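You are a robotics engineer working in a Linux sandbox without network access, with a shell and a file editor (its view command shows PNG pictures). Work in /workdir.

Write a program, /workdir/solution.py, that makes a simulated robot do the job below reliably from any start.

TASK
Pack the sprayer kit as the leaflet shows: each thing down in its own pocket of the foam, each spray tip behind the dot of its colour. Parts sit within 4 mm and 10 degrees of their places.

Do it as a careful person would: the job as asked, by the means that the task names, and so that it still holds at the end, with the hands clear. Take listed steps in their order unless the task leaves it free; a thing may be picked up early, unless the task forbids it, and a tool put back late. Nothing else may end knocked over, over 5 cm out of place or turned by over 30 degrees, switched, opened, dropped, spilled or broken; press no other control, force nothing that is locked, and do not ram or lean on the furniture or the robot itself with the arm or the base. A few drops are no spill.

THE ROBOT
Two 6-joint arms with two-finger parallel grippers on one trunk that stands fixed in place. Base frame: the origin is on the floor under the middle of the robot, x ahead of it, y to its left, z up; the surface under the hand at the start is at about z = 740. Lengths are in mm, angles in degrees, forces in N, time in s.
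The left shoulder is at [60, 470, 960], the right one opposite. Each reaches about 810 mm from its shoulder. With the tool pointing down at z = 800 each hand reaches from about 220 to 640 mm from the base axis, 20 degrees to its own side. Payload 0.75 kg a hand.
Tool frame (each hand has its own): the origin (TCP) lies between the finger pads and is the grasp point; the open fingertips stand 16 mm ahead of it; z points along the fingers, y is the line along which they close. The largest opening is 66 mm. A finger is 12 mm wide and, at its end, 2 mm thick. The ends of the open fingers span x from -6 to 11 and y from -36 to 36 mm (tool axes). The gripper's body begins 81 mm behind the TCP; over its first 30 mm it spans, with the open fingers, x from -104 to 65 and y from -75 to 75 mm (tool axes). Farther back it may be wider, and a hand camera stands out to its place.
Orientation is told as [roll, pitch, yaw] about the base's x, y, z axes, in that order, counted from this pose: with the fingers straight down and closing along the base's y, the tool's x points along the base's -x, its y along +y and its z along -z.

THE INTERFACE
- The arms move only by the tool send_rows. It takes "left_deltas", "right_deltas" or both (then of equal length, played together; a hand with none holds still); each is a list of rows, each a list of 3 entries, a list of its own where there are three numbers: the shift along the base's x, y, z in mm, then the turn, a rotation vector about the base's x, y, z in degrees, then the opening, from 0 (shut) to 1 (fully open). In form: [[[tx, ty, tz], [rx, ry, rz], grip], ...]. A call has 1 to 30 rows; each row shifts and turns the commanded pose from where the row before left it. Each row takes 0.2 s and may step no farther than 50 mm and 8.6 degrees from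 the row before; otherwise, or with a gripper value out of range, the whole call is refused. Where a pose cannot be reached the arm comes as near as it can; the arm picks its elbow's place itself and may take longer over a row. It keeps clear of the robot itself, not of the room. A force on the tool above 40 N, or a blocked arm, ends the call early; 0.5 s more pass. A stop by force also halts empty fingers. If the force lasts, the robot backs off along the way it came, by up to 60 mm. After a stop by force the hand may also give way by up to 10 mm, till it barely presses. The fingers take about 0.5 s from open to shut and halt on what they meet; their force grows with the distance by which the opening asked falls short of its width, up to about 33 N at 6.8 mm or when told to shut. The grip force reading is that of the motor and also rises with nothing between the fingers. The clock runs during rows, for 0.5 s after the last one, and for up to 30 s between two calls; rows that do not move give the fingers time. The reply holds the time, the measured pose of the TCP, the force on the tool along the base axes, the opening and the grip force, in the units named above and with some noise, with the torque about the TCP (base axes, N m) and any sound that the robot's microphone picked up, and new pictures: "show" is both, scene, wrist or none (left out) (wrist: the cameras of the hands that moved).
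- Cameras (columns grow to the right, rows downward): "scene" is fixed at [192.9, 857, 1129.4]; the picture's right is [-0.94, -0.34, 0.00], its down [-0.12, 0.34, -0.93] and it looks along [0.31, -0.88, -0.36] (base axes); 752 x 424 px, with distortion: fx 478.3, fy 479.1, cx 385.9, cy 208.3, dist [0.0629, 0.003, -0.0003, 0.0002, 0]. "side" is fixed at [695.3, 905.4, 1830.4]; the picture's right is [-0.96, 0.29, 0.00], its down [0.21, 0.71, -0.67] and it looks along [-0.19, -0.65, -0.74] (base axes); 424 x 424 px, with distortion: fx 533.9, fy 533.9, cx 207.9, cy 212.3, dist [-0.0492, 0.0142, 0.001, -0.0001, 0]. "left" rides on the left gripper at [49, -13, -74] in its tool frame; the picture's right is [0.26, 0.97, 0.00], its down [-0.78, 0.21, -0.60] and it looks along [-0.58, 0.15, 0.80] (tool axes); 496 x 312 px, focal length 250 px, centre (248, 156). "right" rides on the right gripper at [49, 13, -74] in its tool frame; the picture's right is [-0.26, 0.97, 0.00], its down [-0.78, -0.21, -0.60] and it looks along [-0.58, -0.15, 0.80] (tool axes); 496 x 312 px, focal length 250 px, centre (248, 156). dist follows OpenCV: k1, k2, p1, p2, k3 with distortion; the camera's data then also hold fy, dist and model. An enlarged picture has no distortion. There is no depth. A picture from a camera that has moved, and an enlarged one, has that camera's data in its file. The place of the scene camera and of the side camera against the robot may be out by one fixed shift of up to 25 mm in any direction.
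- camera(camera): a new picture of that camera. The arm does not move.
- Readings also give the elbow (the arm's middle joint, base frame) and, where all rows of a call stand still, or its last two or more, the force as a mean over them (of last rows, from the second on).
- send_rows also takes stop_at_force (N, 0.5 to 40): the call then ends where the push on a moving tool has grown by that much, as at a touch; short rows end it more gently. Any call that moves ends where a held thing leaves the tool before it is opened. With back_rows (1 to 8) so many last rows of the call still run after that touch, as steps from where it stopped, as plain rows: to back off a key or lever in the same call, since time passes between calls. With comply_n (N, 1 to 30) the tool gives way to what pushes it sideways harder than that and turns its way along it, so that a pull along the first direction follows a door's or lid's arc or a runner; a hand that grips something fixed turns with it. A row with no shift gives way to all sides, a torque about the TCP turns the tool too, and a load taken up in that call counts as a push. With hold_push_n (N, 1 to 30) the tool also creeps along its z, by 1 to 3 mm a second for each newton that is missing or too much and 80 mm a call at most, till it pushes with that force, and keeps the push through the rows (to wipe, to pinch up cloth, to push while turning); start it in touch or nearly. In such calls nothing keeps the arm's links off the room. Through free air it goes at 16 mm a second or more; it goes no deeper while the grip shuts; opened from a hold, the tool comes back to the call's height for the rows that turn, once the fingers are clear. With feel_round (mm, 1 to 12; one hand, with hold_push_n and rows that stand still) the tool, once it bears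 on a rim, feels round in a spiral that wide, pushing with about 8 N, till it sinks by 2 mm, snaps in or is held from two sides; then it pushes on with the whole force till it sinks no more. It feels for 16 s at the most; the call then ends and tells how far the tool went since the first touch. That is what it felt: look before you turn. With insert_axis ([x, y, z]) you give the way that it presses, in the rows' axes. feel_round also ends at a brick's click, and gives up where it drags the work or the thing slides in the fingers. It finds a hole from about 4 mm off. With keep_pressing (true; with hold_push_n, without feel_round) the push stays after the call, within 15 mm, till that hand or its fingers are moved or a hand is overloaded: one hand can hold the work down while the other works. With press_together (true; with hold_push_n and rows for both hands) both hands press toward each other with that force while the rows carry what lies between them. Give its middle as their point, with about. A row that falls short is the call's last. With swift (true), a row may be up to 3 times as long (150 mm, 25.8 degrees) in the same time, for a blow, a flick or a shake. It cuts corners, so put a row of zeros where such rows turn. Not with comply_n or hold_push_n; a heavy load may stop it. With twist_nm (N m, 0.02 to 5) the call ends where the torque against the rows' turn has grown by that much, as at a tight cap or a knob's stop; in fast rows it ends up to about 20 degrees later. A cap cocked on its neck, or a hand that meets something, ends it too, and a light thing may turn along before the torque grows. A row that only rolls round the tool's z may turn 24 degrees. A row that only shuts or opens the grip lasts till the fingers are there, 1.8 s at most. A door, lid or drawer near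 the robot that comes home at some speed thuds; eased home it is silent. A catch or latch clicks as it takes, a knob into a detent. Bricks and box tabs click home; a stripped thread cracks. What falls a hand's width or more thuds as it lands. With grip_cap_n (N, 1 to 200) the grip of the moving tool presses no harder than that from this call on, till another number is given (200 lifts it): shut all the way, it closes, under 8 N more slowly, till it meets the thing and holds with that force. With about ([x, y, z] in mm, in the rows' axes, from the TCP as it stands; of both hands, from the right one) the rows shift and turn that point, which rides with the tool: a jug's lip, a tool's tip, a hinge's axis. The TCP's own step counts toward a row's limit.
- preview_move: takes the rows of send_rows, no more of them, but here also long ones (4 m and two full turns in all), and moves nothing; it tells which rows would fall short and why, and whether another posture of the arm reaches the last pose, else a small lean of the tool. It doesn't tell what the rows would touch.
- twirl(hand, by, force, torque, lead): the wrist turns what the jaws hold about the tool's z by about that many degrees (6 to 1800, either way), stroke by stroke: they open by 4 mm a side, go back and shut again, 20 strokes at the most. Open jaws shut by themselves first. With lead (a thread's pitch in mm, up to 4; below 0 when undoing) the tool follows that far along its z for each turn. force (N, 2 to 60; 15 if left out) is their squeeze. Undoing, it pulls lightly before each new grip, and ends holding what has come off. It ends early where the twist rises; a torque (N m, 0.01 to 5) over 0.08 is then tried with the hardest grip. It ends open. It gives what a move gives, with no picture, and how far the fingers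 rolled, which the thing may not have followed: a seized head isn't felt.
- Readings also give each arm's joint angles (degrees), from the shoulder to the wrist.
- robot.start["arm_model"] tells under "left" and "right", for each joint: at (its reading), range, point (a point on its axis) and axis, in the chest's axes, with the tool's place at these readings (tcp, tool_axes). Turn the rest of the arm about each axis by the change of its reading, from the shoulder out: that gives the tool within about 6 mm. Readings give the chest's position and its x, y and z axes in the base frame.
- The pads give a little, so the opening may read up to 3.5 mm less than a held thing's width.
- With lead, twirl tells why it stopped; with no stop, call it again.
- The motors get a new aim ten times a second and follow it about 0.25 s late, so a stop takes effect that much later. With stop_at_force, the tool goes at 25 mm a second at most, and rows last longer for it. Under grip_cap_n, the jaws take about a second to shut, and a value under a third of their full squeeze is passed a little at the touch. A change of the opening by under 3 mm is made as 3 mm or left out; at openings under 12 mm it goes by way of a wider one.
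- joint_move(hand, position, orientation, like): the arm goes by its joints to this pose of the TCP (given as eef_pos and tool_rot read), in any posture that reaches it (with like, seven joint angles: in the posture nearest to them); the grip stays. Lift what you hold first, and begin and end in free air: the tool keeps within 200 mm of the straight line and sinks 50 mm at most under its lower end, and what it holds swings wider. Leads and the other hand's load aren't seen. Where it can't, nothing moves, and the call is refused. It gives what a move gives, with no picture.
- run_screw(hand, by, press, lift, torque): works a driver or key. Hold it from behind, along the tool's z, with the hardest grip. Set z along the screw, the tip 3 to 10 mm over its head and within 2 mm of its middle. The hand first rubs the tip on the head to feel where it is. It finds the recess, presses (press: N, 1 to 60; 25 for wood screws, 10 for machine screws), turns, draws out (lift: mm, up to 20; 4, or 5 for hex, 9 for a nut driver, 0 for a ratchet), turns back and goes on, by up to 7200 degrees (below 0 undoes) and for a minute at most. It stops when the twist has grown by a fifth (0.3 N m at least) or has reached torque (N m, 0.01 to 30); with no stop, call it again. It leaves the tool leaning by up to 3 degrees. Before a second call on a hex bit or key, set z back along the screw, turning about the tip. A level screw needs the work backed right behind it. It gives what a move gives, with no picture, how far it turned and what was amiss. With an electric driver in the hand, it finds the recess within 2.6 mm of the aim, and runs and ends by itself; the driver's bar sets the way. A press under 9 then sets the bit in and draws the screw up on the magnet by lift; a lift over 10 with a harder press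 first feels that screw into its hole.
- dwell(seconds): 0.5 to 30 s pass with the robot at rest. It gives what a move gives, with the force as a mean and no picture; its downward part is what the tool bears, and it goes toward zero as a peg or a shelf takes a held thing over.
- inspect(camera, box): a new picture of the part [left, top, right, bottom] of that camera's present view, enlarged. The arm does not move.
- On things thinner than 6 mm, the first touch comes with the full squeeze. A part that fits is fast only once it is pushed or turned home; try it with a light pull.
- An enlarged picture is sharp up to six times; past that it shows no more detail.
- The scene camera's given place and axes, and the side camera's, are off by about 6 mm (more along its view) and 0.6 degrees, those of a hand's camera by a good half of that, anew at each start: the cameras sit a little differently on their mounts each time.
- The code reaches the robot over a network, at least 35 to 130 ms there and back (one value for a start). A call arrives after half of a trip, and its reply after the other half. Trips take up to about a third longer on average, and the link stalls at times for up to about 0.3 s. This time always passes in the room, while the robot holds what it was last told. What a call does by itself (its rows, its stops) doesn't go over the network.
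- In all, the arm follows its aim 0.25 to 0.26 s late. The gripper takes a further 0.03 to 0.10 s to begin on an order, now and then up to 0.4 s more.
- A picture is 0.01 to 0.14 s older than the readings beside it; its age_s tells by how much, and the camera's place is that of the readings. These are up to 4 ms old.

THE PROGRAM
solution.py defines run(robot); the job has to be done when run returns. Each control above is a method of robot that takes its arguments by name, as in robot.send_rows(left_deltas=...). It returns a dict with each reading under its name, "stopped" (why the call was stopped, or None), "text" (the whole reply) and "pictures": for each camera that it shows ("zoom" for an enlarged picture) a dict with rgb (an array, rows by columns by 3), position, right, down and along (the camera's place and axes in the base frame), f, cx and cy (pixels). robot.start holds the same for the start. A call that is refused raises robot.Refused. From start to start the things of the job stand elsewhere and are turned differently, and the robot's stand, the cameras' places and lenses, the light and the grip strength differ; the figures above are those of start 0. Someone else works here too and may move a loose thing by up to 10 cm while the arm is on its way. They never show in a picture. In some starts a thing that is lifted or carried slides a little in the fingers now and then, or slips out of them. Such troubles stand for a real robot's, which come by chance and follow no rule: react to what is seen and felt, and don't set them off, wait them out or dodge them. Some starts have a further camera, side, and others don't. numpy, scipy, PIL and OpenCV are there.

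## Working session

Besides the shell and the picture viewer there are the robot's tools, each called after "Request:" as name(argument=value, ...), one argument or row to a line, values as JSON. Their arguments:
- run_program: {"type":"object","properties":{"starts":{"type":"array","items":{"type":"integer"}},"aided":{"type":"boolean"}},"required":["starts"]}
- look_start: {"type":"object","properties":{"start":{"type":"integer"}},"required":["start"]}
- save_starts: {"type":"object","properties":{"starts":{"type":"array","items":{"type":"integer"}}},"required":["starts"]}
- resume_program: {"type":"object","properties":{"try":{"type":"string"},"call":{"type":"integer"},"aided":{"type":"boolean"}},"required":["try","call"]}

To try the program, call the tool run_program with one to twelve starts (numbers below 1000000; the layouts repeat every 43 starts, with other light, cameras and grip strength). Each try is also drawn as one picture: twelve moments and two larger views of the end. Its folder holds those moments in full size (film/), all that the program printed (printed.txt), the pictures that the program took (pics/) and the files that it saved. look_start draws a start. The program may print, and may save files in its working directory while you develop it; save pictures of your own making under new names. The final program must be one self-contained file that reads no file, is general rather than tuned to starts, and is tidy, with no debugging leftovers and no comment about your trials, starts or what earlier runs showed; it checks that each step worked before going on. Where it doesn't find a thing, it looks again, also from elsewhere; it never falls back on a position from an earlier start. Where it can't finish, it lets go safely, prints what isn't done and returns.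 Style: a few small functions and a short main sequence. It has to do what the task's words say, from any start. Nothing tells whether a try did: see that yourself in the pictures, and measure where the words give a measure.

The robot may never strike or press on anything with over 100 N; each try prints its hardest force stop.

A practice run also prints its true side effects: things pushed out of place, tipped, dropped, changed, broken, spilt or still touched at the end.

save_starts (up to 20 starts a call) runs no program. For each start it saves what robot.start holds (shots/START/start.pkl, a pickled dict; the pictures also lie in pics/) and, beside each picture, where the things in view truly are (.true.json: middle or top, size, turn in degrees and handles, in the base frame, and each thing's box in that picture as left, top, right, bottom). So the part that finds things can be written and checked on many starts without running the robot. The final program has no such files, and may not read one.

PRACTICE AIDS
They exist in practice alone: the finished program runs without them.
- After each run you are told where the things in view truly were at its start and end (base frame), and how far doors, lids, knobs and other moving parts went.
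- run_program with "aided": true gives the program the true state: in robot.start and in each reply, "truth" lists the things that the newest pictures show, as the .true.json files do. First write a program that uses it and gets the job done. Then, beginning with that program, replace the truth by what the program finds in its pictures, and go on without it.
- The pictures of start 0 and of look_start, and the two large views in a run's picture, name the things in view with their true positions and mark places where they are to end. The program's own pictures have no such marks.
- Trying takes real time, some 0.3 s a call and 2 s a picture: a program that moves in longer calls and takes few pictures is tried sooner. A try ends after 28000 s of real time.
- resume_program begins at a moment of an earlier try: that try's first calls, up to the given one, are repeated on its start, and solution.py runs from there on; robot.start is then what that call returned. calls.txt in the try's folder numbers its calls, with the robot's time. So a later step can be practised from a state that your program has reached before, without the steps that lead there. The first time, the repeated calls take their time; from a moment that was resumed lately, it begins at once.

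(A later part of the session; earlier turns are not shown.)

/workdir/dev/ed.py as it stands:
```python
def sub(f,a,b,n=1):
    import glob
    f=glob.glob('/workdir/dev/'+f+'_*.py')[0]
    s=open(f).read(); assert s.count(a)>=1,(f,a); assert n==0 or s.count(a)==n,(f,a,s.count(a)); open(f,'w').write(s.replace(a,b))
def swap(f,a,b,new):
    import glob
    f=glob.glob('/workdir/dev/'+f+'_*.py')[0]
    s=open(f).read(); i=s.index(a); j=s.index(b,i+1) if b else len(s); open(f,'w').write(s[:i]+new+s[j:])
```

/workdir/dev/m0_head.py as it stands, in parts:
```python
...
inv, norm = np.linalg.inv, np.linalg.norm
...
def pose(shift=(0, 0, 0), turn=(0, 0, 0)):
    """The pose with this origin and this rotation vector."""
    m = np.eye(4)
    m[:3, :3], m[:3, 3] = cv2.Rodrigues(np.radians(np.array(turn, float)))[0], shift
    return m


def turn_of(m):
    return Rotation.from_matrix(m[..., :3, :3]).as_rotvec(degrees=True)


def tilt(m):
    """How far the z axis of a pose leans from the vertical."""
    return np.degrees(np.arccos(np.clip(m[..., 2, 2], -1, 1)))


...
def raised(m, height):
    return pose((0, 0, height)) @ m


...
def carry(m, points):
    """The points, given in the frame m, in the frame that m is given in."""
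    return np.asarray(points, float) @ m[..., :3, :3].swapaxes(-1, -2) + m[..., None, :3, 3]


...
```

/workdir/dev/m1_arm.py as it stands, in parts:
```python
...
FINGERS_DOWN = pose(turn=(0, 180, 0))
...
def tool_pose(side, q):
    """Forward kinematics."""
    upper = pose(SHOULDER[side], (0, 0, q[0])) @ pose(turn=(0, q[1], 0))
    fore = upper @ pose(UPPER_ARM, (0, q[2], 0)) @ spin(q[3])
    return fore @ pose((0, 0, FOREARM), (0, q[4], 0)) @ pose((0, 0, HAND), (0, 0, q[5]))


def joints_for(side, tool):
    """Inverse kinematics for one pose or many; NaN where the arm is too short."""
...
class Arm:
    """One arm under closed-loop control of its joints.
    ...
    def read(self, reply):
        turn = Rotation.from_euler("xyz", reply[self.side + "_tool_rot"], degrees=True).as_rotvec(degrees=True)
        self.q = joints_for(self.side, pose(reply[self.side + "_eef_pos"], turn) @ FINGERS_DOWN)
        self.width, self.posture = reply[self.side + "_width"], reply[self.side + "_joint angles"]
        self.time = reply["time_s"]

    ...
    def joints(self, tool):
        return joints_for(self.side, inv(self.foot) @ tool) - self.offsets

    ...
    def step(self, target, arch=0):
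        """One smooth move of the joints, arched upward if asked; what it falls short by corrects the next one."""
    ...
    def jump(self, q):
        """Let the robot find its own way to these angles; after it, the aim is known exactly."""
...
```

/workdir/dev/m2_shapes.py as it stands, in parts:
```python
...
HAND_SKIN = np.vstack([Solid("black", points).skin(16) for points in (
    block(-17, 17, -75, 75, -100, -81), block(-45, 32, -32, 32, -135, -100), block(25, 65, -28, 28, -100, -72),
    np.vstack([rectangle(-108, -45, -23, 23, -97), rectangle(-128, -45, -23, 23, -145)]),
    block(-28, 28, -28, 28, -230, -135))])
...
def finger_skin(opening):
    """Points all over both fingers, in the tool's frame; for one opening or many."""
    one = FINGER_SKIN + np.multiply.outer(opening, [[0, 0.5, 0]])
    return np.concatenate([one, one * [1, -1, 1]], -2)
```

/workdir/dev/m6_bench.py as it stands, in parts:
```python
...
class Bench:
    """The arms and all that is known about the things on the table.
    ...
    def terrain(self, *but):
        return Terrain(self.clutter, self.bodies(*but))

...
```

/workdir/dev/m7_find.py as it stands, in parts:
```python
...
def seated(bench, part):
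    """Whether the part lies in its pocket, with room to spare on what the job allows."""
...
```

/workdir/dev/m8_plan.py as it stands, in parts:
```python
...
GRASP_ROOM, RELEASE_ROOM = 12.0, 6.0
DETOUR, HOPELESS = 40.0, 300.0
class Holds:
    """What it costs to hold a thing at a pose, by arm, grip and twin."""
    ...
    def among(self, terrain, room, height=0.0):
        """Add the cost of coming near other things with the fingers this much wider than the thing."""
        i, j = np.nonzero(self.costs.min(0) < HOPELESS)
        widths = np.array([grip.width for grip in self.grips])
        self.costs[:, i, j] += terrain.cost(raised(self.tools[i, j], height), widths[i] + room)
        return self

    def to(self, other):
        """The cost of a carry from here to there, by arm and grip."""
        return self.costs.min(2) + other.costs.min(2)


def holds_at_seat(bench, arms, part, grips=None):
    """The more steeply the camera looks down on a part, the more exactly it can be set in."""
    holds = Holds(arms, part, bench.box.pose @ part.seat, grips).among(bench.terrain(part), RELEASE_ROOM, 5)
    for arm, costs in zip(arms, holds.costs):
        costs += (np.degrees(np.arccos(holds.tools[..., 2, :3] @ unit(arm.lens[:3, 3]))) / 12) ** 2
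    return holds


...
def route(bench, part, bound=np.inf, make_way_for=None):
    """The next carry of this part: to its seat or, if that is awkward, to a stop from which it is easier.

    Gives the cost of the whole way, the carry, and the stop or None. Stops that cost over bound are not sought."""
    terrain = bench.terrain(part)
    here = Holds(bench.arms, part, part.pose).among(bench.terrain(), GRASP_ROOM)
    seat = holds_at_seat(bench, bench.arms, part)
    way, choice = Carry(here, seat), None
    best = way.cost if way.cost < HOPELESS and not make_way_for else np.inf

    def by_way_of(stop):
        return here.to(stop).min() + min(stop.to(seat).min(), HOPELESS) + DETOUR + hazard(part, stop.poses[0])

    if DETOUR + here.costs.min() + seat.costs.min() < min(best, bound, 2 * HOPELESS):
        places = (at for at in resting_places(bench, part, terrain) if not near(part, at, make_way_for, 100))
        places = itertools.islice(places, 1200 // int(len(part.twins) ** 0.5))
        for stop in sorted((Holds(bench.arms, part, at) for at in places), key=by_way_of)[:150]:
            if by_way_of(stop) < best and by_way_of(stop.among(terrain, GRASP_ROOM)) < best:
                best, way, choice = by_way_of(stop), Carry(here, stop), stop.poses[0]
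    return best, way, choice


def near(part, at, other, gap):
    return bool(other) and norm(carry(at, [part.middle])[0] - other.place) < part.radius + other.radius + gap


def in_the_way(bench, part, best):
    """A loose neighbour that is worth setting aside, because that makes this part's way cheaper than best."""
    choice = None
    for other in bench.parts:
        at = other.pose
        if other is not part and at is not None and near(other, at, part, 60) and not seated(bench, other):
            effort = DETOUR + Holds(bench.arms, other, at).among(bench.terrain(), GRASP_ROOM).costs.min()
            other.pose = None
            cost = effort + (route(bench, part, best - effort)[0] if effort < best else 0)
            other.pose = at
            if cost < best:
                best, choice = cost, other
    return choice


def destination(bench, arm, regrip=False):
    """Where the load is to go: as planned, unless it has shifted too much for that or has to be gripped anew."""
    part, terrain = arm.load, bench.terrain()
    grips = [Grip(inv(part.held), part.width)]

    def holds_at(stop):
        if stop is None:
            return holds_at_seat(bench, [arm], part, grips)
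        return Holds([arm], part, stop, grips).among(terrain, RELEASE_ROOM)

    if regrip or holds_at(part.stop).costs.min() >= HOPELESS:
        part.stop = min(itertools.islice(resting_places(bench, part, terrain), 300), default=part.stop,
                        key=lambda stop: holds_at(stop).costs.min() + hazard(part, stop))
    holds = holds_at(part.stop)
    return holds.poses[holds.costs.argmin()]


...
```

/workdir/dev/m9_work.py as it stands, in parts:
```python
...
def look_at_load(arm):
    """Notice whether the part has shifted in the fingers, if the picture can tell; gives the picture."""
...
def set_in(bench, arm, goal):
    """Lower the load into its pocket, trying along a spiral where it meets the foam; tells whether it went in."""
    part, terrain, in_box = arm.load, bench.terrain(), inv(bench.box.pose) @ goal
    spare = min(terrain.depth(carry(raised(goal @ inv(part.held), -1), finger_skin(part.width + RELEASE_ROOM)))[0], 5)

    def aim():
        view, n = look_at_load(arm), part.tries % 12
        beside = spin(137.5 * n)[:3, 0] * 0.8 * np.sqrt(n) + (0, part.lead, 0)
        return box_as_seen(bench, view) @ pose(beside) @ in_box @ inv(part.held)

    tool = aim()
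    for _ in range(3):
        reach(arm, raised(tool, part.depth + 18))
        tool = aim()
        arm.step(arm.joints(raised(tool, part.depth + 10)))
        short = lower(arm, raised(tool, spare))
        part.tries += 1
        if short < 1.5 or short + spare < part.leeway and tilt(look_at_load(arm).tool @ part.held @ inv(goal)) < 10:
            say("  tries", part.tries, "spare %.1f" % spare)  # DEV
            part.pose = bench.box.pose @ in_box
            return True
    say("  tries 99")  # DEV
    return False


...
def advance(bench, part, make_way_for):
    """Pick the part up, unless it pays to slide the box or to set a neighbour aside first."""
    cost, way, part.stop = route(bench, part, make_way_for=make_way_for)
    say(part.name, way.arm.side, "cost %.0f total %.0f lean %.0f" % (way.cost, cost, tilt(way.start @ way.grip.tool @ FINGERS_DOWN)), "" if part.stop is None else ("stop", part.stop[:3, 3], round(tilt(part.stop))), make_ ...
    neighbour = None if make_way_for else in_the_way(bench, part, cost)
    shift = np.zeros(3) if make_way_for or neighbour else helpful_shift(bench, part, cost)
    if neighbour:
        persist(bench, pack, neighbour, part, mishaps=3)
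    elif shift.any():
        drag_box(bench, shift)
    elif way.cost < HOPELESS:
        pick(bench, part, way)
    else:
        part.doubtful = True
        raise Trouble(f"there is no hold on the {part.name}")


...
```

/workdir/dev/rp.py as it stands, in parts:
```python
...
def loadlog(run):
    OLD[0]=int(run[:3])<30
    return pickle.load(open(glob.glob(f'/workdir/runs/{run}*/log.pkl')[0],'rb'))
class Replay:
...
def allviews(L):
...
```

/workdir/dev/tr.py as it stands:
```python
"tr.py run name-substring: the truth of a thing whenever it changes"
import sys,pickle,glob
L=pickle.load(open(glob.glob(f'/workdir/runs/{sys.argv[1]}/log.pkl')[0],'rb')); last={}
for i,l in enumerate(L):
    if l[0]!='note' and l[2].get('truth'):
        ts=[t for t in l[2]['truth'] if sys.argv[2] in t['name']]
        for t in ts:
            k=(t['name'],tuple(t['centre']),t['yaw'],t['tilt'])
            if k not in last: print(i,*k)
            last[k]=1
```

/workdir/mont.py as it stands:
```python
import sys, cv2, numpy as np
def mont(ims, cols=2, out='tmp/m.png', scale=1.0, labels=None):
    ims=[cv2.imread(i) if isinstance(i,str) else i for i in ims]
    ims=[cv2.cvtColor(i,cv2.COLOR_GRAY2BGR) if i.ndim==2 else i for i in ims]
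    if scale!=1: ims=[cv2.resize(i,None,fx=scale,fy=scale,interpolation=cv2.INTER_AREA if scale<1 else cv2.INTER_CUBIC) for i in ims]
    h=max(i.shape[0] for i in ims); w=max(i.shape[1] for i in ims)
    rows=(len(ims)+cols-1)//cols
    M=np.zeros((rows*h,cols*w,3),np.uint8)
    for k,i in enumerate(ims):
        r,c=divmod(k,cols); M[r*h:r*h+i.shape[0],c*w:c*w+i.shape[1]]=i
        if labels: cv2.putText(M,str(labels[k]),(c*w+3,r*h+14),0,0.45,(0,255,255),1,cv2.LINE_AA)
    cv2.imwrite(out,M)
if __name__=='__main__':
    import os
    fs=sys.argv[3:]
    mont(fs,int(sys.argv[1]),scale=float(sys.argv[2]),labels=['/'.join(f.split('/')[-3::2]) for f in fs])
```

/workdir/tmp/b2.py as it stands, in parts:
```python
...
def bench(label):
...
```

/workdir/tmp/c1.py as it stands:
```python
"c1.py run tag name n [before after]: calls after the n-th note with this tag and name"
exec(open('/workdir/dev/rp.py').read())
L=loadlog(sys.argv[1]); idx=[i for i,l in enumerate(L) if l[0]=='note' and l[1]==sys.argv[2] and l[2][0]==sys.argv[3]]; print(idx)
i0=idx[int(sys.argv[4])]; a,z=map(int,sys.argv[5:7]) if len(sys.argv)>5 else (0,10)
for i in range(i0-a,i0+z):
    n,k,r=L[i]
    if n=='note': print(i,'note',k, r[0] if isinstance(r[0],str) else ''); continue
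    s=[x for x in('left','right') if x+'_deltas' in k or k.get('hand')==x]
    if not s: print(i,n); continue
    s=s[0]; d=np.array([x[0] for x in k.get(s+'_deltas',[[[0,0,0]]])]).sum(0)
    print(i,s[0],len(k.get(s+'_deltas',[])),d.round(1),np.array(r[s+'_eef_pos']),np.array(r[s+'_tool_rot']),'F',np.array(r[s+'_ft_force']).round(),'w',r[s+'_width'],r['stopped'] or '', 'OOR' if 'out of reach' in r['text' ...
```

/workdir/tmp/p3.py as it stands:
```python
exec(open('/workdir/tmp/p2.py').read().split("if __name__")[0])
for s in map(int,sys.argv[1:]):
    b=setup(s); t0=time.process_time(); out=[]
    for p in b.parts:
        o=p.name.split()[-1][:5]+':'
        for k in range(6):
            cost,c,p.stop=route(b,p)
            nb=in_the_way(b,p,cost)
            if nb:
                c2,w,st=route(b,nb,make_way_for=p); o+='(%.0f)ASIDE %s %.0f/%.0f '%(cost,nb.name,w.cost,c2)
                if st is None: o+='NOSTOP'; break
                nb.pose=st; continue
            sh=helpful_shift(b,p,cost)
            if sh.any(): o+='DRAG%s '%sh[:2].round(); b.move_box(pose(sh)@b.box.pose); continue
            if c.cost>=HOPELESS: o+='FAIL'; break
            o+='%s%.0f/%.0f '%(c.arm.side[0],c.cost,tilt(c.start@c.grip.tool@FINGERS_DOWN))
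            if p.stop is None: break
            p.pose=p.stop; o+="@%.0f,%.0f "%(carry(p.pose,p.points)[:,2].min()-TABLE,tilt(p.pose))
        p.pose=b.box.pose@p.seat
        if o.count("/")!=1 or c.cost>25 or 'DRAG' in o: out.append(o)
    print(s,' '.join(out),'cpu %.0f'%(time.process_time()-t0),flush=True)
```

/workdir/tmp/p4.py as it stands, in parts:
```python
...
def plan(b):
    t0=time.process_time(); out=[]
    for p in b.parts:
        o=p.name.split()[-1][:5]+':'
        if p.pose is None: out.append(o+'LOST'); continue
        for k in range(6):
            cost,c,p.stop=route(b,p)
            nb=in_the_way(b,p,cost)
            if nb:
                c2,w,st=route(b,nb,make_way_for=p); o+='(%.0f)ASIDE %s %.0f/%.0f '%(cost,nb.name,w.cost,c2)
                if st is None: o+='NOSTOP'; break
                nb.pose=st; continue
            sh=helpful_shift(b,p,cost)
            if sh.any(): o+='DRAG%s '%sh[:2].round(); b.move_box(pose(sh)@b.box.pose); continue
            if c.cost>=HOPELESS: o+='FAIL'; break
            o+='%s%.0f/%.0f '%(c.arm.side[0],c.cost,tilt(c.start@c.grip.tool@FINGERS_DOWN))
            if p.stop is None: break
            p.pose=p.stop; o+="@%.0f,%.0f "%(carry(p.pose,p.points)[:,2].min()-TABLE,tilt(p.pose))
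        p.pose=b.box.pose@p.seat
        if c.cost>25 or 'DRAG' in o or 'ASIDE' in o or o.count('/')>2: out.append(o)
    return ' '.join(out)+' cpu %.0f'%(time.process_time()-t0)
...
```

```bash
cd /workdir && grep -v 'xxx' runs/031_start46/say.txt | awk '/^adaptor/{f=1} f' | head -24 | cut -c1-200; grep -n -A8 '^filter' runs/031_start46/say.txt | head -24 | cut -c1-200; python3 tmp/c1.py 031_start46 close filter 1 3 9; python3 dev/tr.py 031_start46 filter | head
```

```text
adaptor right cost 3 total 3 lean 25  None
  close q 0.98 n 104 [-0.   0.2 -0.4  0.2  0.6  0.6  0.2]
  close q 0.92 n 97 [-0.3  0.4 -0.2  0.5  0.6 -0.3  0.2]
  grip 38.8/40.0 q 1.00 n 76 [-0.2 -1.4 -0.  -0.1 -0.   0.5 -0. ] [-0.1 -1.4  1.1]
  held q 1.00 n 77 | q 1.00 n 77 [-0.5 -0.1  1.1  0.4  1.8  0.5  0.3] True
  held q 1.00 n 46 | q 1.00 n 47 [-0.2  0.   0.6  0.1  1.4  0.   0.3] False
  box  q 0.95 n 239 [ 0.2  0.3 -0.1  0.  -0.   0.  -0.2]
  held q 1.00 n 22 | q 1.00 n 22 [-0.2  0.   0.2 -0.1 -2.3 -0.   0.4] False
  box  q 0.95 n 157 [ 0.1 -0.1 -0.1  0.2 -0.1  0.  -0.2]
     (-0.8 -0.3 -30.2)(-0.3 -0.1 -26.5)(-0.3 -0.3 -25.7)(-0.7 -0.5 -23.3)(-0.7 -0.7 -21.9)(-0.5 -0.6 -20.2)(-0.3 -0.7 -19.4)(-0.8 -1.0 -19.1)(-1.0 -1.0 -18.7)(-1.2 -1.0 -18.6) [ -1.4  -1.  -18.6] [-0.
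  held q 1.00 n 22 | q 1.00 n 22 [ 0.1  0.1 -0.3  0.  -1.3 -0.   0.2] False
  box  q 0.95 n 155 [-0.3  0.2 -0.1  0.1 -0.1 -0.1 -0.1]
     (-2.3 -1.3 -35.2)(-2.6 -1.4 -34.5)(-2.1 -1.3 -32.8)(-1.3 -0.9 -31.7)(0.3 -0.4 -29.9)(0.1 -0.2 -27.0)(0.1 -0.4 -24.5)(0.3 -0.3 -22.5)(0.2 -0.3 -20.6)(0.1 -0.2 -19.4)(-0.3 -0.4 -19.3)(-0.3 -0.4 -19
  held q 1.00 n 22 | q 1.00 n 22 [-0.3  0.   0.2  0.  -2.1 -0.   0.3] False
  box  q 0.96 n 166 [-0.3 -0.1 -0.1  0.1 -0.   0.1 -0.1]
     (-1.8 -1.1 -32.8)(-2.1 -1.2 -31.9)(-1.9 -0.8 -29.9)(-0.8 -0.4 -28.1)(-0.6 -0.2 -25.9)(-0.4 -0.5 -23.7)(0.2 -0.4 -22.6)(0.7 -0.1 -20.2)(0.7 -0.2 -19.5)(0.4 -0.3 -19.4)(-0.1 -0.5 -19.3)(-0.8 -0.7 -
  tries 99
  held q 1.00 n 71 | q 1.00 n 71 [-0.5 -0.   0.7  1.3  1.2  0.6  0.2] True
TROUBLE the adaptor does not go into its pocket 
  held q 1.00 n 47 | q 1.00 n 47 [-0.2  0.1  0.3  0.5  1.7 -0.3  0.3] False
  box  q 0.94 n 235 [-0.3 -0.  -0.1 -0.   0.   0.1 -0.2]
  held q 1.00 n 22 | q 1.00 n 22 [-0.4  0.1  0.2  0.  -1.1 -0.1  0.3] False
  box  q 0.94 n 153 [ 0.2  0.1 -0.   0.1 -0.  -0.  -0.1]
     (0.1 -0.8 -29.5)(0.2 -0.9 -26.1)(0.1 -0.9 -24.7)(0.5 -0.8 -22.6)(0.3 -0.5 -20.5)(-0.0 -0.0 -18.4)(0.6 0.2 -15.1)(0.5 -0.0 -13.9)(1.3 0.2 -11.0)(1.0 0.7 -9.1)(1.2 0.7 -6.9)(1.1 0.9 -4.9)(1.0 0.9 -
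227:filter right cost 45 total 45 lean 51  None
228-  close q 0.96 n 164 [-0.4 -0.1  0.1 -0.   0.7 -0.3  0.5]
229-  close q 1.00 n 170 [ 0.1 -0.  -0.4 -0.   0.3  0.   0.5]
230-TROUBLE the right arm was stopped: stopped in row 4 (right hand): the force on the tool passed its limit at 40 N (the readings are from after the stop); the commanded pose is now the measured one 
231-  check filter q 0.95 n 473 [ 0.2 -0.   0.4 -1.3 -1.2  0.4  0.7]
232:filter right cost 45 total 45 lean 43  None
233-  close q 0.93 n 96 [ 0.5  0.1  0.2  0.  -0.4  0.5  0.7]
234-  close q 0.95 n 96 [-0.5 -0.3  0.  -0.1 -0.8 -1.1  0.7]
235-  grip 16.7/18.0 q 0.97 n 31 [ 0.1  1.6  0.1 -0.  -0.1  0.2  0.6] [-1.   1.3 -1.5]
236-  held q 0.98 n 52 | q 1.00 n 53 [ 1.   0.3 -3.6 -0.2  2.2  0.4  0.2] True
237-  held q 0.85 n 44 | q 0.91 n 51 [ 0.9  0.  -2.1 -1.1  0.6 -1.3 -0.2] True
238-  box  q 0.94 n 201 [ 0.3  0.4  0.  -0.1 -0.   0.2 -0.1]
239-  held q 0.96 n 50 | q 0.98 n 53 [ 0.7  0.2 -2.2 -0.2  1.2  0.6  0.2] True
240-  box  q 0.95 n 106 [-0.4  0.2 -0.3 -0.1  0.   0.  -0.2]
--
247:filter right cost 2 total 2 lean 25  None
248-  close q 0.95 n 79 [ 0.4  0.3 -0.   0.6 -0.4  0.7 -0.2]
249-  close q 0.92 n 73 [ 0.1 -0.4  0.1  0.4 -0.5  1.2  0.1]
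250-  grip 16.3/18.0 q 0.92 n 45 [-0.5 -1.6 -0.   0.   0.   1.7 -0.1] [ 0.1 -1.5  0.1]
251-  held q 0.81 n 39 | q 0.96 n 51 [ 0.2 -0.   0.1  1.6 -4.8  1.  -0.2] True
252-  held q 0.85 n 40 | q 0.94 n 44 [ 0.3  0.4 -1.2 -0.5  0.6 -0.1  0.1] True
253-  box  q 0.97 n 161 [-0.4  0.5 -0.1 -0.2 -0.1  0.   0.1]
254-  held q 0.96 n 45 | q 0.96 n 44 [-0.3  0.1  0.5  0.2  0.6  0.1 -0.1] True
255-  box  q 0.93 n 112 [ 0.1 -0.  -0.3 -0.1 -0.1 -0.   0.1]
[880, 883, 900, 903, 952, 955]
880 note close filter
881 r 7 [-16.   -3.1 -33.9] [ 280.1 -486.3  803.6] [ 7.5 52.   4. ] F [6. 1. 4.] w 66.0  
882 camera
883 note close filter
884 r 7 [-19.4   1.5 -10.7] [ 261.  -485.4  791.8] [ 7.4 52.4  4. ] F [5. 0. 4.] w 45.9  
885 r 6 [  5.5  -0.2 -16.7] [ 260.3 -485.6  776.1] [ 7.3 52.7  3.9] F [-10.   1.   8.] w 45.9  
886 r 6 [  0.7  -0.1 -18.4] [ 261.1 -485.5  763.8] [ 6.9 52.1  3.6] F [-19.   2.  27.] w 45.9  
887 r 4 [-2.4  0.4 -5.9] [ 261.2 -485.   764.5] [ 7.  52.2  3.4] F [-1.  1.  5.] w 45.9 stopped in row 4 (right hand): the force on the tool passed its limit at 40 N (the readings are from after the stop); the commanded pose is now the measured one 
888 r 3 [0. 0. 0.] [ 261.1 -485.   764.5] [ 7.  52.2  3.5] F [5. 0. 2.] w 52.0  
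889 r 12 [ -2.4  -0.5 103. ] [ 260.8 -486.6  861.1] [ 7.5 51.8  4.3] F [13. -1. -9.] w 52.0  
890 r 12 [ -5.1   0.9 -52.5] [ 253.1 -485.   812.2] [11.3 25.9 17.4] F [12. -1. -7.] w 66.0  
891 camera
0 spare filter (245.0, -490.0, 749.0) -91.0 90
0 spare filter (509.0, -558.0, 756.0) -175.0 0
909 spare filter (245.0, -491.0, 749.0) -90.0 91
912 spare filter (245.0, -490.0, 828.0) -91.0 90
915 spare filter (356.0, -192.0, 863.0) 32.0 178
919 spare filter (355.0, -189.0, 812.0) 33.0 180
920 spare filter (354.0, -190.0, 810.0) 33.0 180
924 spare filter (354.0, -189.0, 803.0) 33.0 179
925 spare filter (354.0, -189.0, 801.0) 33.0 179
926 spare filter (355.0, -189.0, 799.0) 33.0 179
```

```bash
cd /workdir && cat > tmp/e.py <<'EOF'
import sys; sys.path.insert(0,'dev')
from ed import *
swap('m8','def in_the_way(','def destination(','''def in_the_way(bench, part):
    """The loose neighbour, if there is one, that makes this part so hard to grip that it is worth setting aside."""
    seat = holds_at_seat(bench, bench.arms, part)

    def effort(other):
        here = Holds(bench.arms, part, part.pose).among(bench.terrain(other), GRASP_ROOM)
        cost = min(here.to(seat).min(), here.costs.min() + 2 * DETOUR + min(seat.costs.min(), HOPELESS))
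        if other:
            cost += DETOUR + Holds(bench.arms, other, other.pose).among(bench.terrain(), GRASP_ROOM).costs.min()
        return cost

    loose = [other for other in bench.parts if other is not part and other.pose is not None
             and near(other, other.pose, part, 60) and not seated(bench, other)]
    return min([None] + loose, key=effort)


''')
sub('m8','''    if DETOUR + here.costs.min() + seat.costs.min() < min(best, bound, 2 * HOPELESS):''','''    if make_way_for or DETOUR + here.costs.min() + seat.costs.min() < min(best, bound, 2 * HOPELESS):''')
sub('m9','in_the_way(bench, part, cost)','in_the_way(bench, part)')
sub('m9','''        if short < 1.5 or short + spare < part.leeway and tilt(look_at_load(arm).tool @ part.held @ inv(goal)) < 10:''','''        if short < max(1.5, part.leeway - spare) and tilt(look_at_load(arm).tool @ part.held @ inv(goal)) < 10:''')
EOF
python3 tmp/e.py; sed -i 's/in_the_way(b,p,cost)/in_the_way(b,p)/' tmp/p3.py tmp/p4.py; grep -v '^     \|  box\|held' runs/031_start58/say.txt | grep -B5 -A6 'in the way' | cut -c1-140; (OMP_NUM_THREADS=1 python3 tmp/p4.py 030_start17 030_start8 030_start9 031_start46 031_start47 031_start55 031_start59 > tmp/p3a.txt 2>&1 &) ; OMP_NUM_THREADS=1 timeout 550 python3 tmp/p4.py 031_start61 031_start58  026_start1 024_start15 ; sleep 15; cat tmp/p3a.txt
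```

```text
  grip 10.0/11.0 q 1.00 n 112 [-0.1  1.2 -0.  -0.  -0.  -0.4 -0.1] [1.5 0.9 2.2]
  check funnel q 0.95 n 393 [ 0.6  1.4  0.2 -0.3 -0.1  0.   0.1]
funnel left cost 2 total 2 lean 25  None
  close q 1.00 n 119 [ 0.1 -0.   0.5  0.2  0.1 -0.3 -0.1]
  close q 1.00 n 119 [ 0.1 -0.1  0.5  0.1  0.1 -0.4 -0.1]
TROUBLE something is in the way of the left hand 
  check funnel q 0.97 n 396 [-0.3  0.3 -1.4 -0.1  0.  -0.2  0.2]
funnel left cost 2 total 2 lean 25  None
  close q 1.00 n 119 [ 0.1 -0.1  0.6  0.1 -0.1 -0.2 -0. ]
  close q 1.00 n 119 [ 0.  -0.1  0.6  0.   0.   0.3 -0.1]
  grip 9.7/11.0 q 1.00 n 41 [ 0.1 -0.6 -0.  -0.  -0.  -0.5 -0.2] [ 1.5 -0.5  0.6]
  tries 1 spare 0.0
--
  rivals [403. 265.]
  check grey tip q 0.99 n 442 [ 1.8  1.4  0.6  0.2 -0.1  0.2 -0. ]
grey tip left cost 4 total 4 lean 25  None
  close q 1.00 n 144 [-0.2 -0.1  0.2  0.   0.  -0.5  0. ]
  close q 1.00 n 144 [ 0.2 -0.1  0.3 -0.1  0.1 -0.9  0. ]
TROUBLE something is in the way of the left hand 
  rivals [347. 219.]
  check grey tip q 0.99 n 397 [ 0.1 -0.1 -0.5 -0.8  0.  -0.1  0.1]
grey tip left cost 4 total 4 lean 26  None
  close q 1.00 n 144 [-0.3  0.   0.2  0.5 -0.1  0.3 -0. ]
  close q 1.00 n 144 [0.1 0.2 0.3 0.3 0.1 0.6 0. ]
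  grip 16.5/17.9 q 1.00 n 82 [-0.   0.4  0.  -0.1  0.1 -0.3  0. ] [ 1.4  0.6 -0.5]
031_start61 batte:(156)ASIDE red tip 0/43 r73/34  cpu 15
031_start58 spray:DRAG[-35.  20.] l2/3 @0,3 l14/37  hank:DRAG[-40.   0.] l6/30  batte:r3/30 @59,0 l65/35  cpu 42
026_start1 batte:r40/13  cpu 6
024_start15 spray:DRAG[-120.    0.] l16/7  batte:r68/35  cpu 27
030_start17 batte:r75/26  cpu 14
030_start8  cpu 13
030_start9 hank:r34/5  cpu 6
031_start46 batte:r73/28  filte:r44/42  cpu 10
031_start47 adapt:DRAG[-40. -69.] r7/35  cpu 19
031_start55  cpu 8
031_start59 spray:l2/18 @0,3 DRAG[ 0. 80.] l37/38  bottl:DRAG[ -0. -40.] l1/10 @0,0 r10/45  cpu 17
```

```bash
cd /workdir && cat > tmp/c3.py <<'EOF'
"c3.py run name n: approach after the n-th close look"
exec(open('/workdir/dev/rp.py').read())
L=loadlog(sys.argv[1]); b,V=allviews(L); idx=[i for i,l in enumerate(L) if l[0]=='note' and l[1]=='close' and l[2][0]==sys.argv[2]]
for n in sys.argv[3:]:
  c=idx[int(n)]; arm=[v for v in V if v.i<c][-1].arm; s=arm.side
  for l in L[:c]:
    if l[0]=='note' and l[1]=='box': box=l[2][0]
  cl=L[c][2][2]; print('part',cl[:3,3],'time',L[c+1][2]['time_s'])
  for i in range(c+1,c+8):
    if L[i][0]!='send_rows' or not np.any([x[0] for x in L[i][1][s+'_deltas']]): break
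    arm.read(L[i][2]); t=arm.tool
    h=carry(t,HAND_SKIN); hb=carry(inv(box),h); ins=(abs(hb[:,:2])<[185,140]).all(1); j=np.argmin(hb[:,2]+1000*~ins)
    print('  ',i,t[:3,3].round(1),arm.q.round(1),np.round(L[i][2][s+'_ft_force']),L[i][2][s+'_torque'],hb[j].round(),'tip %.1f'%carry(t,finger_skin(52))[:,2].min())
EOF
python3 tmp/c3.py 031_start58 funnel 3 5;  python3 tmp/c3.py 031_start58 'grey tip' 3 5
```

```text
part [378.78 -90.77 741.18] time 1859.0
   1181 [376.9 -86.3 821.7] [ -56.6   51.8   56.1  -14.8   49.6 -155.4] [-13.  19.   1.] [-0.16, -0.09, 0.07] [-84.  70. 124.] tip 804.2
   1182 [376.3 -84.5 803.2] [ -56.6   53.3   56.8  -15.1   47.9 -155.3] [-0.  1.  4.] [0.28, 0.16, -0.06] [-83.  71. 107.] tip 785.6
   1183 [377.  -86.  787.1] [ -56.6   55.3   56.1  -15.6   46.7 -154.6] [-12.  17.   4.] [0.31, 0.13, -0.07] [-84.  70.  90.] tip 769.4
   1184 [379.8 -86.1 786.7] [ -56.6   55.3   56.3  -14.6   45.8 -155.3] [ 12. -15.  -4.] [0.1, 0.17, -0.03] [-97. 113.  89.] tip 769.1
   1185 [376.6 -84.7 782.6] [ -56.6   55.2   57.4  -15.5   45.3 -154.8] [ 10. -15.  -5.] [0.02, -0.09, 0.03] [-83.  72.  85.] tip 765.0
part [378.61 -90.73 740.95] time 1902.5
   1203 [376.9 -86.8 821.4] [ -56.7   51.8   56.2  -14.7   49.3 -155.6] [-4.  4.  3.] [-0.05, -0.06, 0.06] [-84.  71. 123.] tip 803.9
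   1204 [377.2 -86.3 805.8] [ -56.7   53.1   56.7  -14.9   47.6 -155.2] [-2.  4.  5.] [0.27, 0.15, -0.04] [-97. 115. 108.] tip 788.3
   1205 [377.4 -86.2 787.4] [ -56.6   55.2   56.3  -15.2   46.4 -154.7] [-11.  15.   4.] [0.21, 0.06, -0.1] [-84.  70.  91.] tip 769.8
part [ 369.75 -100.78  741.06] time 2034.0
   1303 [369.8 -95.8 806.6] [ -57.    54.9   53.1  -17.3   50.4 -148.6] [ 1. -2.  4.] [0.19, 0.25, -0.08] [-101.  108.  108.] tip 789.0
   1304 [369.8 -96.8 792. ] [ -57.    56.4   53.1  -17.8   48.9 -148.2] [-4.  7.  4.] [0.29, 0.17, -0.13] [-101.  108.   94.] tip 774.4
   1305 [370.1 -96.4 773.4] [ -57.1   58.3   53.   -17.7   47.2 -148.2] [-3.  6.  4.] [0.21, 0.25, -0.06] [-101.  108.   76.] tip 755.8
   1306 [367.1 -93.8 768.7] [ -57.1   58.5   53.2  -17.9   47.8 -147.9] [-10.  14.   4.] [-0.18, -0.18, 0.14] [-92.  65.  73.] tip 751.1
   1307 [370.1 -98.7 775.5] [ -57.1   58.5   52.3  -18.2   47.6 -147.5] [-7.  8. -3.] [0.02, -0.09, 0.03] [-103.  107.   77.] tip 757.9
part [ 369.65 -100.66  741.08] time 2077.4
   1325 [370.7 -97.1 807.3] [ -57.2   55.    52.8  -16.5   50.2 -149.9] [ 0. -0.  3.] [0.22, 0.22, -0.07] [-102.  109.  109.] tip 789.6
   1326 [367.9 -94.5 788.3] [ -57.2   56.5   53.4  -17.1   49.1 -149.4] [-1.  2.  5.] [0.25, 0.18, -0.08] [-92.  66.  92.] tip 770.8
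   1327 [370.7 -98.4 774.6] [ -57.2   58.3   52.8  -17.6   46.8 -148.7] [ 2. -6.  4.] [0.31, 0.16, -0.07] [-104.  109.   76.] tip 757.0
   1328 [365.9 -92.1 768.9] [ -57.2   58.1   53.9  -17.7   47.7 -147.8] [ 3. -4. -4.] [-0.04, -0.32, -0.12] [-90.  65.  74.] tip 751.3
   1329 [368.8 -96.2 772.5] [ -57.2   58.2   53.2  -17.5   47.1 -149. ] [-8. 12.  4.] [0.29, 0.14, -0.1] [-102.  111.   75.] tip 755.0
```

```bash
cd /workdir && cat > tmp/fr.py <<'EOF'
exec(open('/workdir/dev/rp.py').read())
for run in sys.argv[1:]:
  L=loadlog(run); b=Bench(Replay(L))
  for arm in b.arms:
    s=arm.side; aim=None; H=[]
    for n,k,r in L[1:]:
        if n=='joint_move' and k['hand']==s:
            aim=pose(k['position'],Rotation.from_euler('xyz',k['orientation'],degrees=True).as_rotvec(degrees=True))@FINGERS_DOWN; arm.read(r); H.append(None)
        elif n=='send_rows' and s+'_deltas' in k:
            for d,t,g in k[s+'_deltas']:
                p=aim[:3,3]+d; aim=pose(turn=t)@aim; aim[:3,3]=p
            q0=arm.q; arm.read(r)
            if r['stopped'] or 'out of reach' in r['text']: aim=tool_pose(s,arm.q); H.append(None); continue
            H.append((joints_for(s,aim)-arm.q,arm.q-q0,arm.q,len(k[s+'_deltas'])))
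    out=[]
    for j in range(6):
        F=[(np.sign(c[1][j])*(c[0][j]-a[0][j])/2,c[2][1]) for a,c in zip(H,H[1:]) if a and c and a[1][j]*c[1][j]<0 and min(abs(a[1][j]),abs(c[1][j]))>0.08 and abs(c[1]).max()<3 and c[3]>2 and a[3]>2]
        F=np.array(F); out.append('%.2f[%.2f %.2f]%d'%(*np.percentile(F[:,0],[50,15,85]),len(F)) if len(F) else '-')
    print(run[-2:],s[0],' '.join(out))
print(Arm.FRICTION)
EOF
python3 tmp/fr.py 031_start58 031_start46 031_start47 031_start55 031_start59 031_start61 030_start8 030_start17
```

```text
58 l 0.12[0.08 0.17]4 0.91[0.83 1.09]10 0.29[0.11 0.46]68 0.03[-0.10 0.12]62 0.11[-0.05 0.31]51 0.01[-0.12 0.14]63
58 r 0.08[0.06 0.10]5 1.04[0.84 1.24]2 0.32[0.15 0.39]15 -0.00[-0.10 0.06]19 0.20[0.05 0.41]23 -0.06[-0.16 0.05]16
46 l -0.02[-0.02 -0.02]1 0.98[0.32 1.18]4 0.28[0.16 0.46]12 -0.04[-0.25 0.08]16 0.07[-0.04 0.24]7 -0.04[-0.20 0.17]10
46 r 0.07[0.07 0.08]2 1.07[0.98 1.23]6 0.39[0.24 0.45]16 0.03[-0.08 0.17]22 0.20[0.03 0.33]24 0.05[-0.07 0.24]22
47 l 0.05[0.01 0.09]2 0.62[0.62 0.62]1 0.21[-0.03 0.39]8 -0.06[-0.10 0.07]6 0.24[0.01 0.38]13 -0.01[-0.13 0.02]9
47 r 0.07[0.04 0.07]11 -0.09[-0.21 1.14]20 0.21[0.05 0.39]59 -0.00[-0.09 0.13]61 0.09[-0.10 0.37]52 -0.05[-0.17 0.14]65
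55 l 0.06[0.03 0.08]4 0.92[0.60 1.11]6 0.33[0.16 0.45]47 -0.05[-0.19 0.09]40 0.12[-0.04 0.27]46 -0.09[-0.23 0.03]22
55 r 0.07[0.06 0.08]2 0.97[0.96 0.97]2 0.35[0.27 0.46]12 0.06[-0.09 0.24]12 0.21[0.04 0.35]14 0.00[-0.08 0.21]13
59 l 0.07[0.06 0.08]3 1.04[0.60 1.30]4 0.24[-0.01 0.39]28 0.05[-0.02 0.12]12 0.02[-0.11 0.19]27 0.07[-0.05 0.28]10
59 r 0.04[0.03 0.07]12 1.10[1.02 1.33]9 0.29[0.07 0.41]49 0.04[-0.10 0.10]28 0.15[-0.03 0.33]42 0.01[-0.09 0.14]27
61 l 0.02[-0.00 0.04]2 0.91[0.72 1.11]2 0.22[0.19 0.37]8 0.13[0.13 0.13]1 0.19[-0.01 0.27]6 -0.05[-0.07 0.02]6
61 r 0.04[0.02 0.09]11 1.02[0.92 1.13]14 0.27[0.11 0.38]41 0.02[-0.07 0.12]31 0.10[-0.03 0.21]28 -0.00[-0.16 0.14]27
t8 l 0.04[-0.02 0.05]8 - 0.29[0.22 0.42]15 0.03[-0.07 0.10]13 0.14[0.05 0.25]5 0.00[-0.04 0.02]8
t8 r 0.07[0.03 0.10]4 0.48[-0.01 0.93]5 0.28[-0.04 0.40]30 -0.08[-0.21 0.08]20 0.02[-0.12 0.19]17 -0.06[-0.24 0.06]23
17 l 0.00[-0.01 0.01]3 0.85[0.72 1.04]11 0.28[0.14 0.38]19 -0.04[-0.07 0.03]8 0.07[-0.06 0.22]11 0.01[-0.08 0.14]9
17 r 0.04[-0.03 0.07]6 0.98[0.89 1.13]8 0.30[0.11 0.41]28 0.01[-0.11 0.13]35 0.08[-0.05 0.27]34 0.07[-0.18 0.22]30
[0.1  0.9  0.44 0.17 0.3  0.15]
```

```bash
cd /workdir && cat > tmp/exp_fr.py <<'EOF'

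def run(robot):
    np.set_printoptions(precision=2, suppress=True)
    arm = Arm(robot, "left"); rng = np.random.default_rng(1)
    sets = [np.array(f) for f in ([0.1, 0.9, 0.44, 0.17, 0.3, 0.15], [0.08, 0.92, 0.36, 0.1, 0.22, 0.08], [0.06, 0.9, 0.29, 0.04, 0.15, 0.03])]
    res = {i: [] for i in range(3)}
    for q in ([-57, 46, 55, -17, 57, -148], [-20, 25, 110, 10, 50, 30], [-35, 35, 85, -25, 40, 100], [5, 15, 130, 20, 60, -20]):
        arm.jump(np.array(q, float)); base = arm.tool; base[2, 3] = max(base[2, 3], 900)
        for k in range(18):
            arm.FRICTION = sets[k % 3]
            t = pose(rng.normal(0, 6, 3)) @ base @ pose(turn=rng.normal(0, 2, 3))
            arm.step(arm.joints(raised(t, 35))); arm.step(arm.joints(raised(t, 18))); e = []
            for _ in range(4):
                arm.step(arm.joints(t)); e += [norm((arm.tool - t)[:3, 3]), norm(turn_of(inv(arm.tool) @ t))]
            res[k % 3].append(e)
    for i in res: print(i, np.median(res[i], 0), np.percentile(res[i], 90, axis=0))
EOF
cat dev/m0_head.py dev/m1_arm.py dev/m2_shapes.py tmp/exp_fr.py > solution.py
```

```text
(no output)
```

Request:
run_program(
  starts=[58,0],
  aided=true,
)

```text
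start 58: the program crashed; ended at 59 s after 38 calls; force stops 0; side effects: none; picture: runs/033_start58/film.png
truly, at the start (base frame, mm): kit box middle [547.0, 33.0, 772.0], turned 89.0 degrees; cordless sprayer middle [609.0, 362.0, 764.0], turned -84.0 degrees; refill bottle middle [580.0, 279.0, 762.0], turned -115.0 degrees; refill bottle middle [378.0, 315.0, 762.0], turned -16.0 degrees; cleaning brush middle [451.0, 426.0, 748.0], turned 51.0 degrees; spare battery middle [657.0, -450.0, 749.0], turned -152.0 degrees; banded cable hank middle [456.0, 287.0, 749.0], turned 75.0 degrees; small funnel middle [686.0, -241.0, 762.0], turned 59.0 degrees; dosing cup middle [572.0, -425.0, 761.0], turned -164.0 degrees; charging adaptor middle [613.0, -207.0, 761.0], turned 138.0 degrees; spray tip middle [628.0, -321.0, 755.0], turned -105.0 degrees; spray tip middle [624.0, -380.0, 755.0], turned -119.0 degrees; spray tip middle [554.0, -281.0, 755.0], turned -137.0 degrees; spare filter middle [437.0, -178.0, 749.0], turned -6.0 degrees; spare filter middle [680.0, -336.0, 756.0], turned -174.0 degrees; kitting board middle [440.0, -315.0, 746.0], turned -96.0 degrees
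truly, at the end (base frame, mm): kit box middle [547.0, 33.0, 772.0], turned 89.0 degrees; cordless sprayer middle [609.0, 362.0, 764.0], turned -84.0 degrees; refill bottle middle [580.0, 279.0, 762.0], turned -115.0 degrees; refill bottle middle [378.0, 315.0, 762.0], turned -16.0 degrees; cleaning brush middle [451.0, 426.0, 748.0], turned 51.0 degrees; spare battery middle [657.0, -450.0, 749.0], turned -152.0 degrees; banded cable hank middle [456.0, 287.0, 749.0], turned 75.0 degrees; small funnel middle [686.0, -241.0, 762.0], turned 59.0 degrees; dosing cup middle [572.0, -425.0, 761.0], turned -164.0 degrees; charging adaptor middle [613.0, -207.0, 761.0], turned 138.0 degrees; spray tip middle [628.0, -321.0, 755.0], turned -105.0 degrees; spray tip middle [624.0, -380.0, 755.0], turned -119.0 degrees; spray tip middle [554.0, -281.0, 755.0], turned -137.0 degrees; spare filter middle [437.0, -178.0, 749.0], turned -6.0 degrees; spare filter middle [680.0, -336.0, 756.0], turned -174.0 degrees; kitting board middle [440.0, -315.0, 746.0], turned -96.0 degrees
Traceback (most recent call last):
  File "solution.py", line 332, in run
    arm.step(arm.joints(raised(t, 35))); arm.step(arm.joints(raised(t, 18))); e = []
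    ~~~~~~~~^^^^^^^^^^^^^^^^^^^^^^^^^^^
  File "solution.py", line 184, in step
    self.send(joint_path(self.q, target, arch, shares) + self.sag + push * self.FRICTION)
    ~~~~~~~~~^^^^^^^^^^^^^^^^^^^^^^^^^^^^^^^^^^^^^^^^^^^^^^^^^^^^^^^^^^^^^^^^^^^^^^^^^^^^
  File "solution.py", line 173, in send
    raise Trouble(f"the {self.side} arm was stopped: {reply['stopped'] or 'it cannot get there'}")
<run_path>.Trouble: the left arm was stopped: it cannot get there

start 0: the program ran to its end; ended at 641 s after 436 calls; force stops 0; side effects: kit brush on the floor; picture: runs/033_start0/film.png
truly, at the start (base frame, mm): kit box middle [547.0, -60.0, 772.0], turned -93.0 degrees; cordless sprayer middle [619.0, 277.0, 764.0], turned -92.0 degrees; refill bottle middle [559.0, 225.0, 762.0], turned -91.0 degrees; refill bottle middle [437.0, 178.0, 762.0], turned -94.0 degrees; cleaning brush middle [414.0, 431.0, 748.0], turned -43.0 degrees; spare battery middle [616.0, -283.0, 749.0], turned -21.0 degrees; banded cable hank middle [427.0, 291.0, 749.0], turned 113.0 degrees; small funnel middle [686.0, -536.0, 762.0], turned 39.0 degrees; dosing cup middle [581.0, -620.0, 761.0], turned 8.0 degrees; charging adaptor middle [602.0, -446.0, 761.0], turned 17.0 degrees; spray tip middle [515.0, -412.0, 755.0], turned -61.0 degrees; spray tip middle [510.0, -362.0, 755.0], turned -106.0 degrees; spray tip middle [547.0, -291.0, 755.0], turned 32.0 degrees; spare filter middle [354.0, -545.0, 756.0], turned 91.0 degrees; spare filter middle [613.0, -373.0, 756.0], turned -116.0 degrees; kitting board middle [428.0, -410.0, 746.0], turned -90.0 degrees
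truly, at the end (base frame, mm): kit box middle [373.0, 327.0, 772.0], turned -100.0 degrees; cordless sprayer middle [638.0, 388.0, 764.0], turned -136.0 degrees; refill bottle middle [530.0, 506.0, 762.0], turned -110.0 degrees; refill bottle middle [391.0, 528.0, 762.0], turned -100.0 degrees; cleaning brush middle [247.0, 504.0, 6.0], turned 14.0 degrees; spare battery middle [616.0, -283.0, 749.0], turned -21.0 degrees; banded cable hank middle [453.0, 539.0, 749.0], turned 142.0 degrees; small funnel middle [686.0, -536.0, 762.0], turned 39.0 degrees; dosing cup middle [581.0, -620.0, 761.0], turned 8.0 degrees; charging adaptor middle [602.0, -446.0, 761.0], turned 17.0 degrees; spray tip middle [515.0, -412.0, 755.0], turned -61.0 degrees; spray tip middle [510.0, -362.0, 755.0], turned -106.0 degrees; spray tip middle [547.0, -291.0, 755.0], turned 32.0 degrees; spare filter middle [354.0, -545.0, 756.0], turned 91.0 degrees; spare filter middle [613.0, -373.0, 756.0], turned -116.0 degrees; kitting board middle [428.0, -410.0, 746.0], turned -90.0 degrees
0 [1.59 0.34 1.6  0.2  1.27 0.23 1.03 0.22] [6.12 0.75 5.87 0.48 2.9  0.45 2.28 0.34]
1 [1.8  0.46 1.38 0.32 1.03 0.29 0.94 0.26] [5.75 0.64 3.2  0.54 2.62 0.49 2.04 0.44]
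2 [2.88 0.58 1.36 0.26 1.15 0.25 0.8  0.2 ] [8.31 0.81 5.7  0.69 3.11 0.48 2.17 0.38]
```

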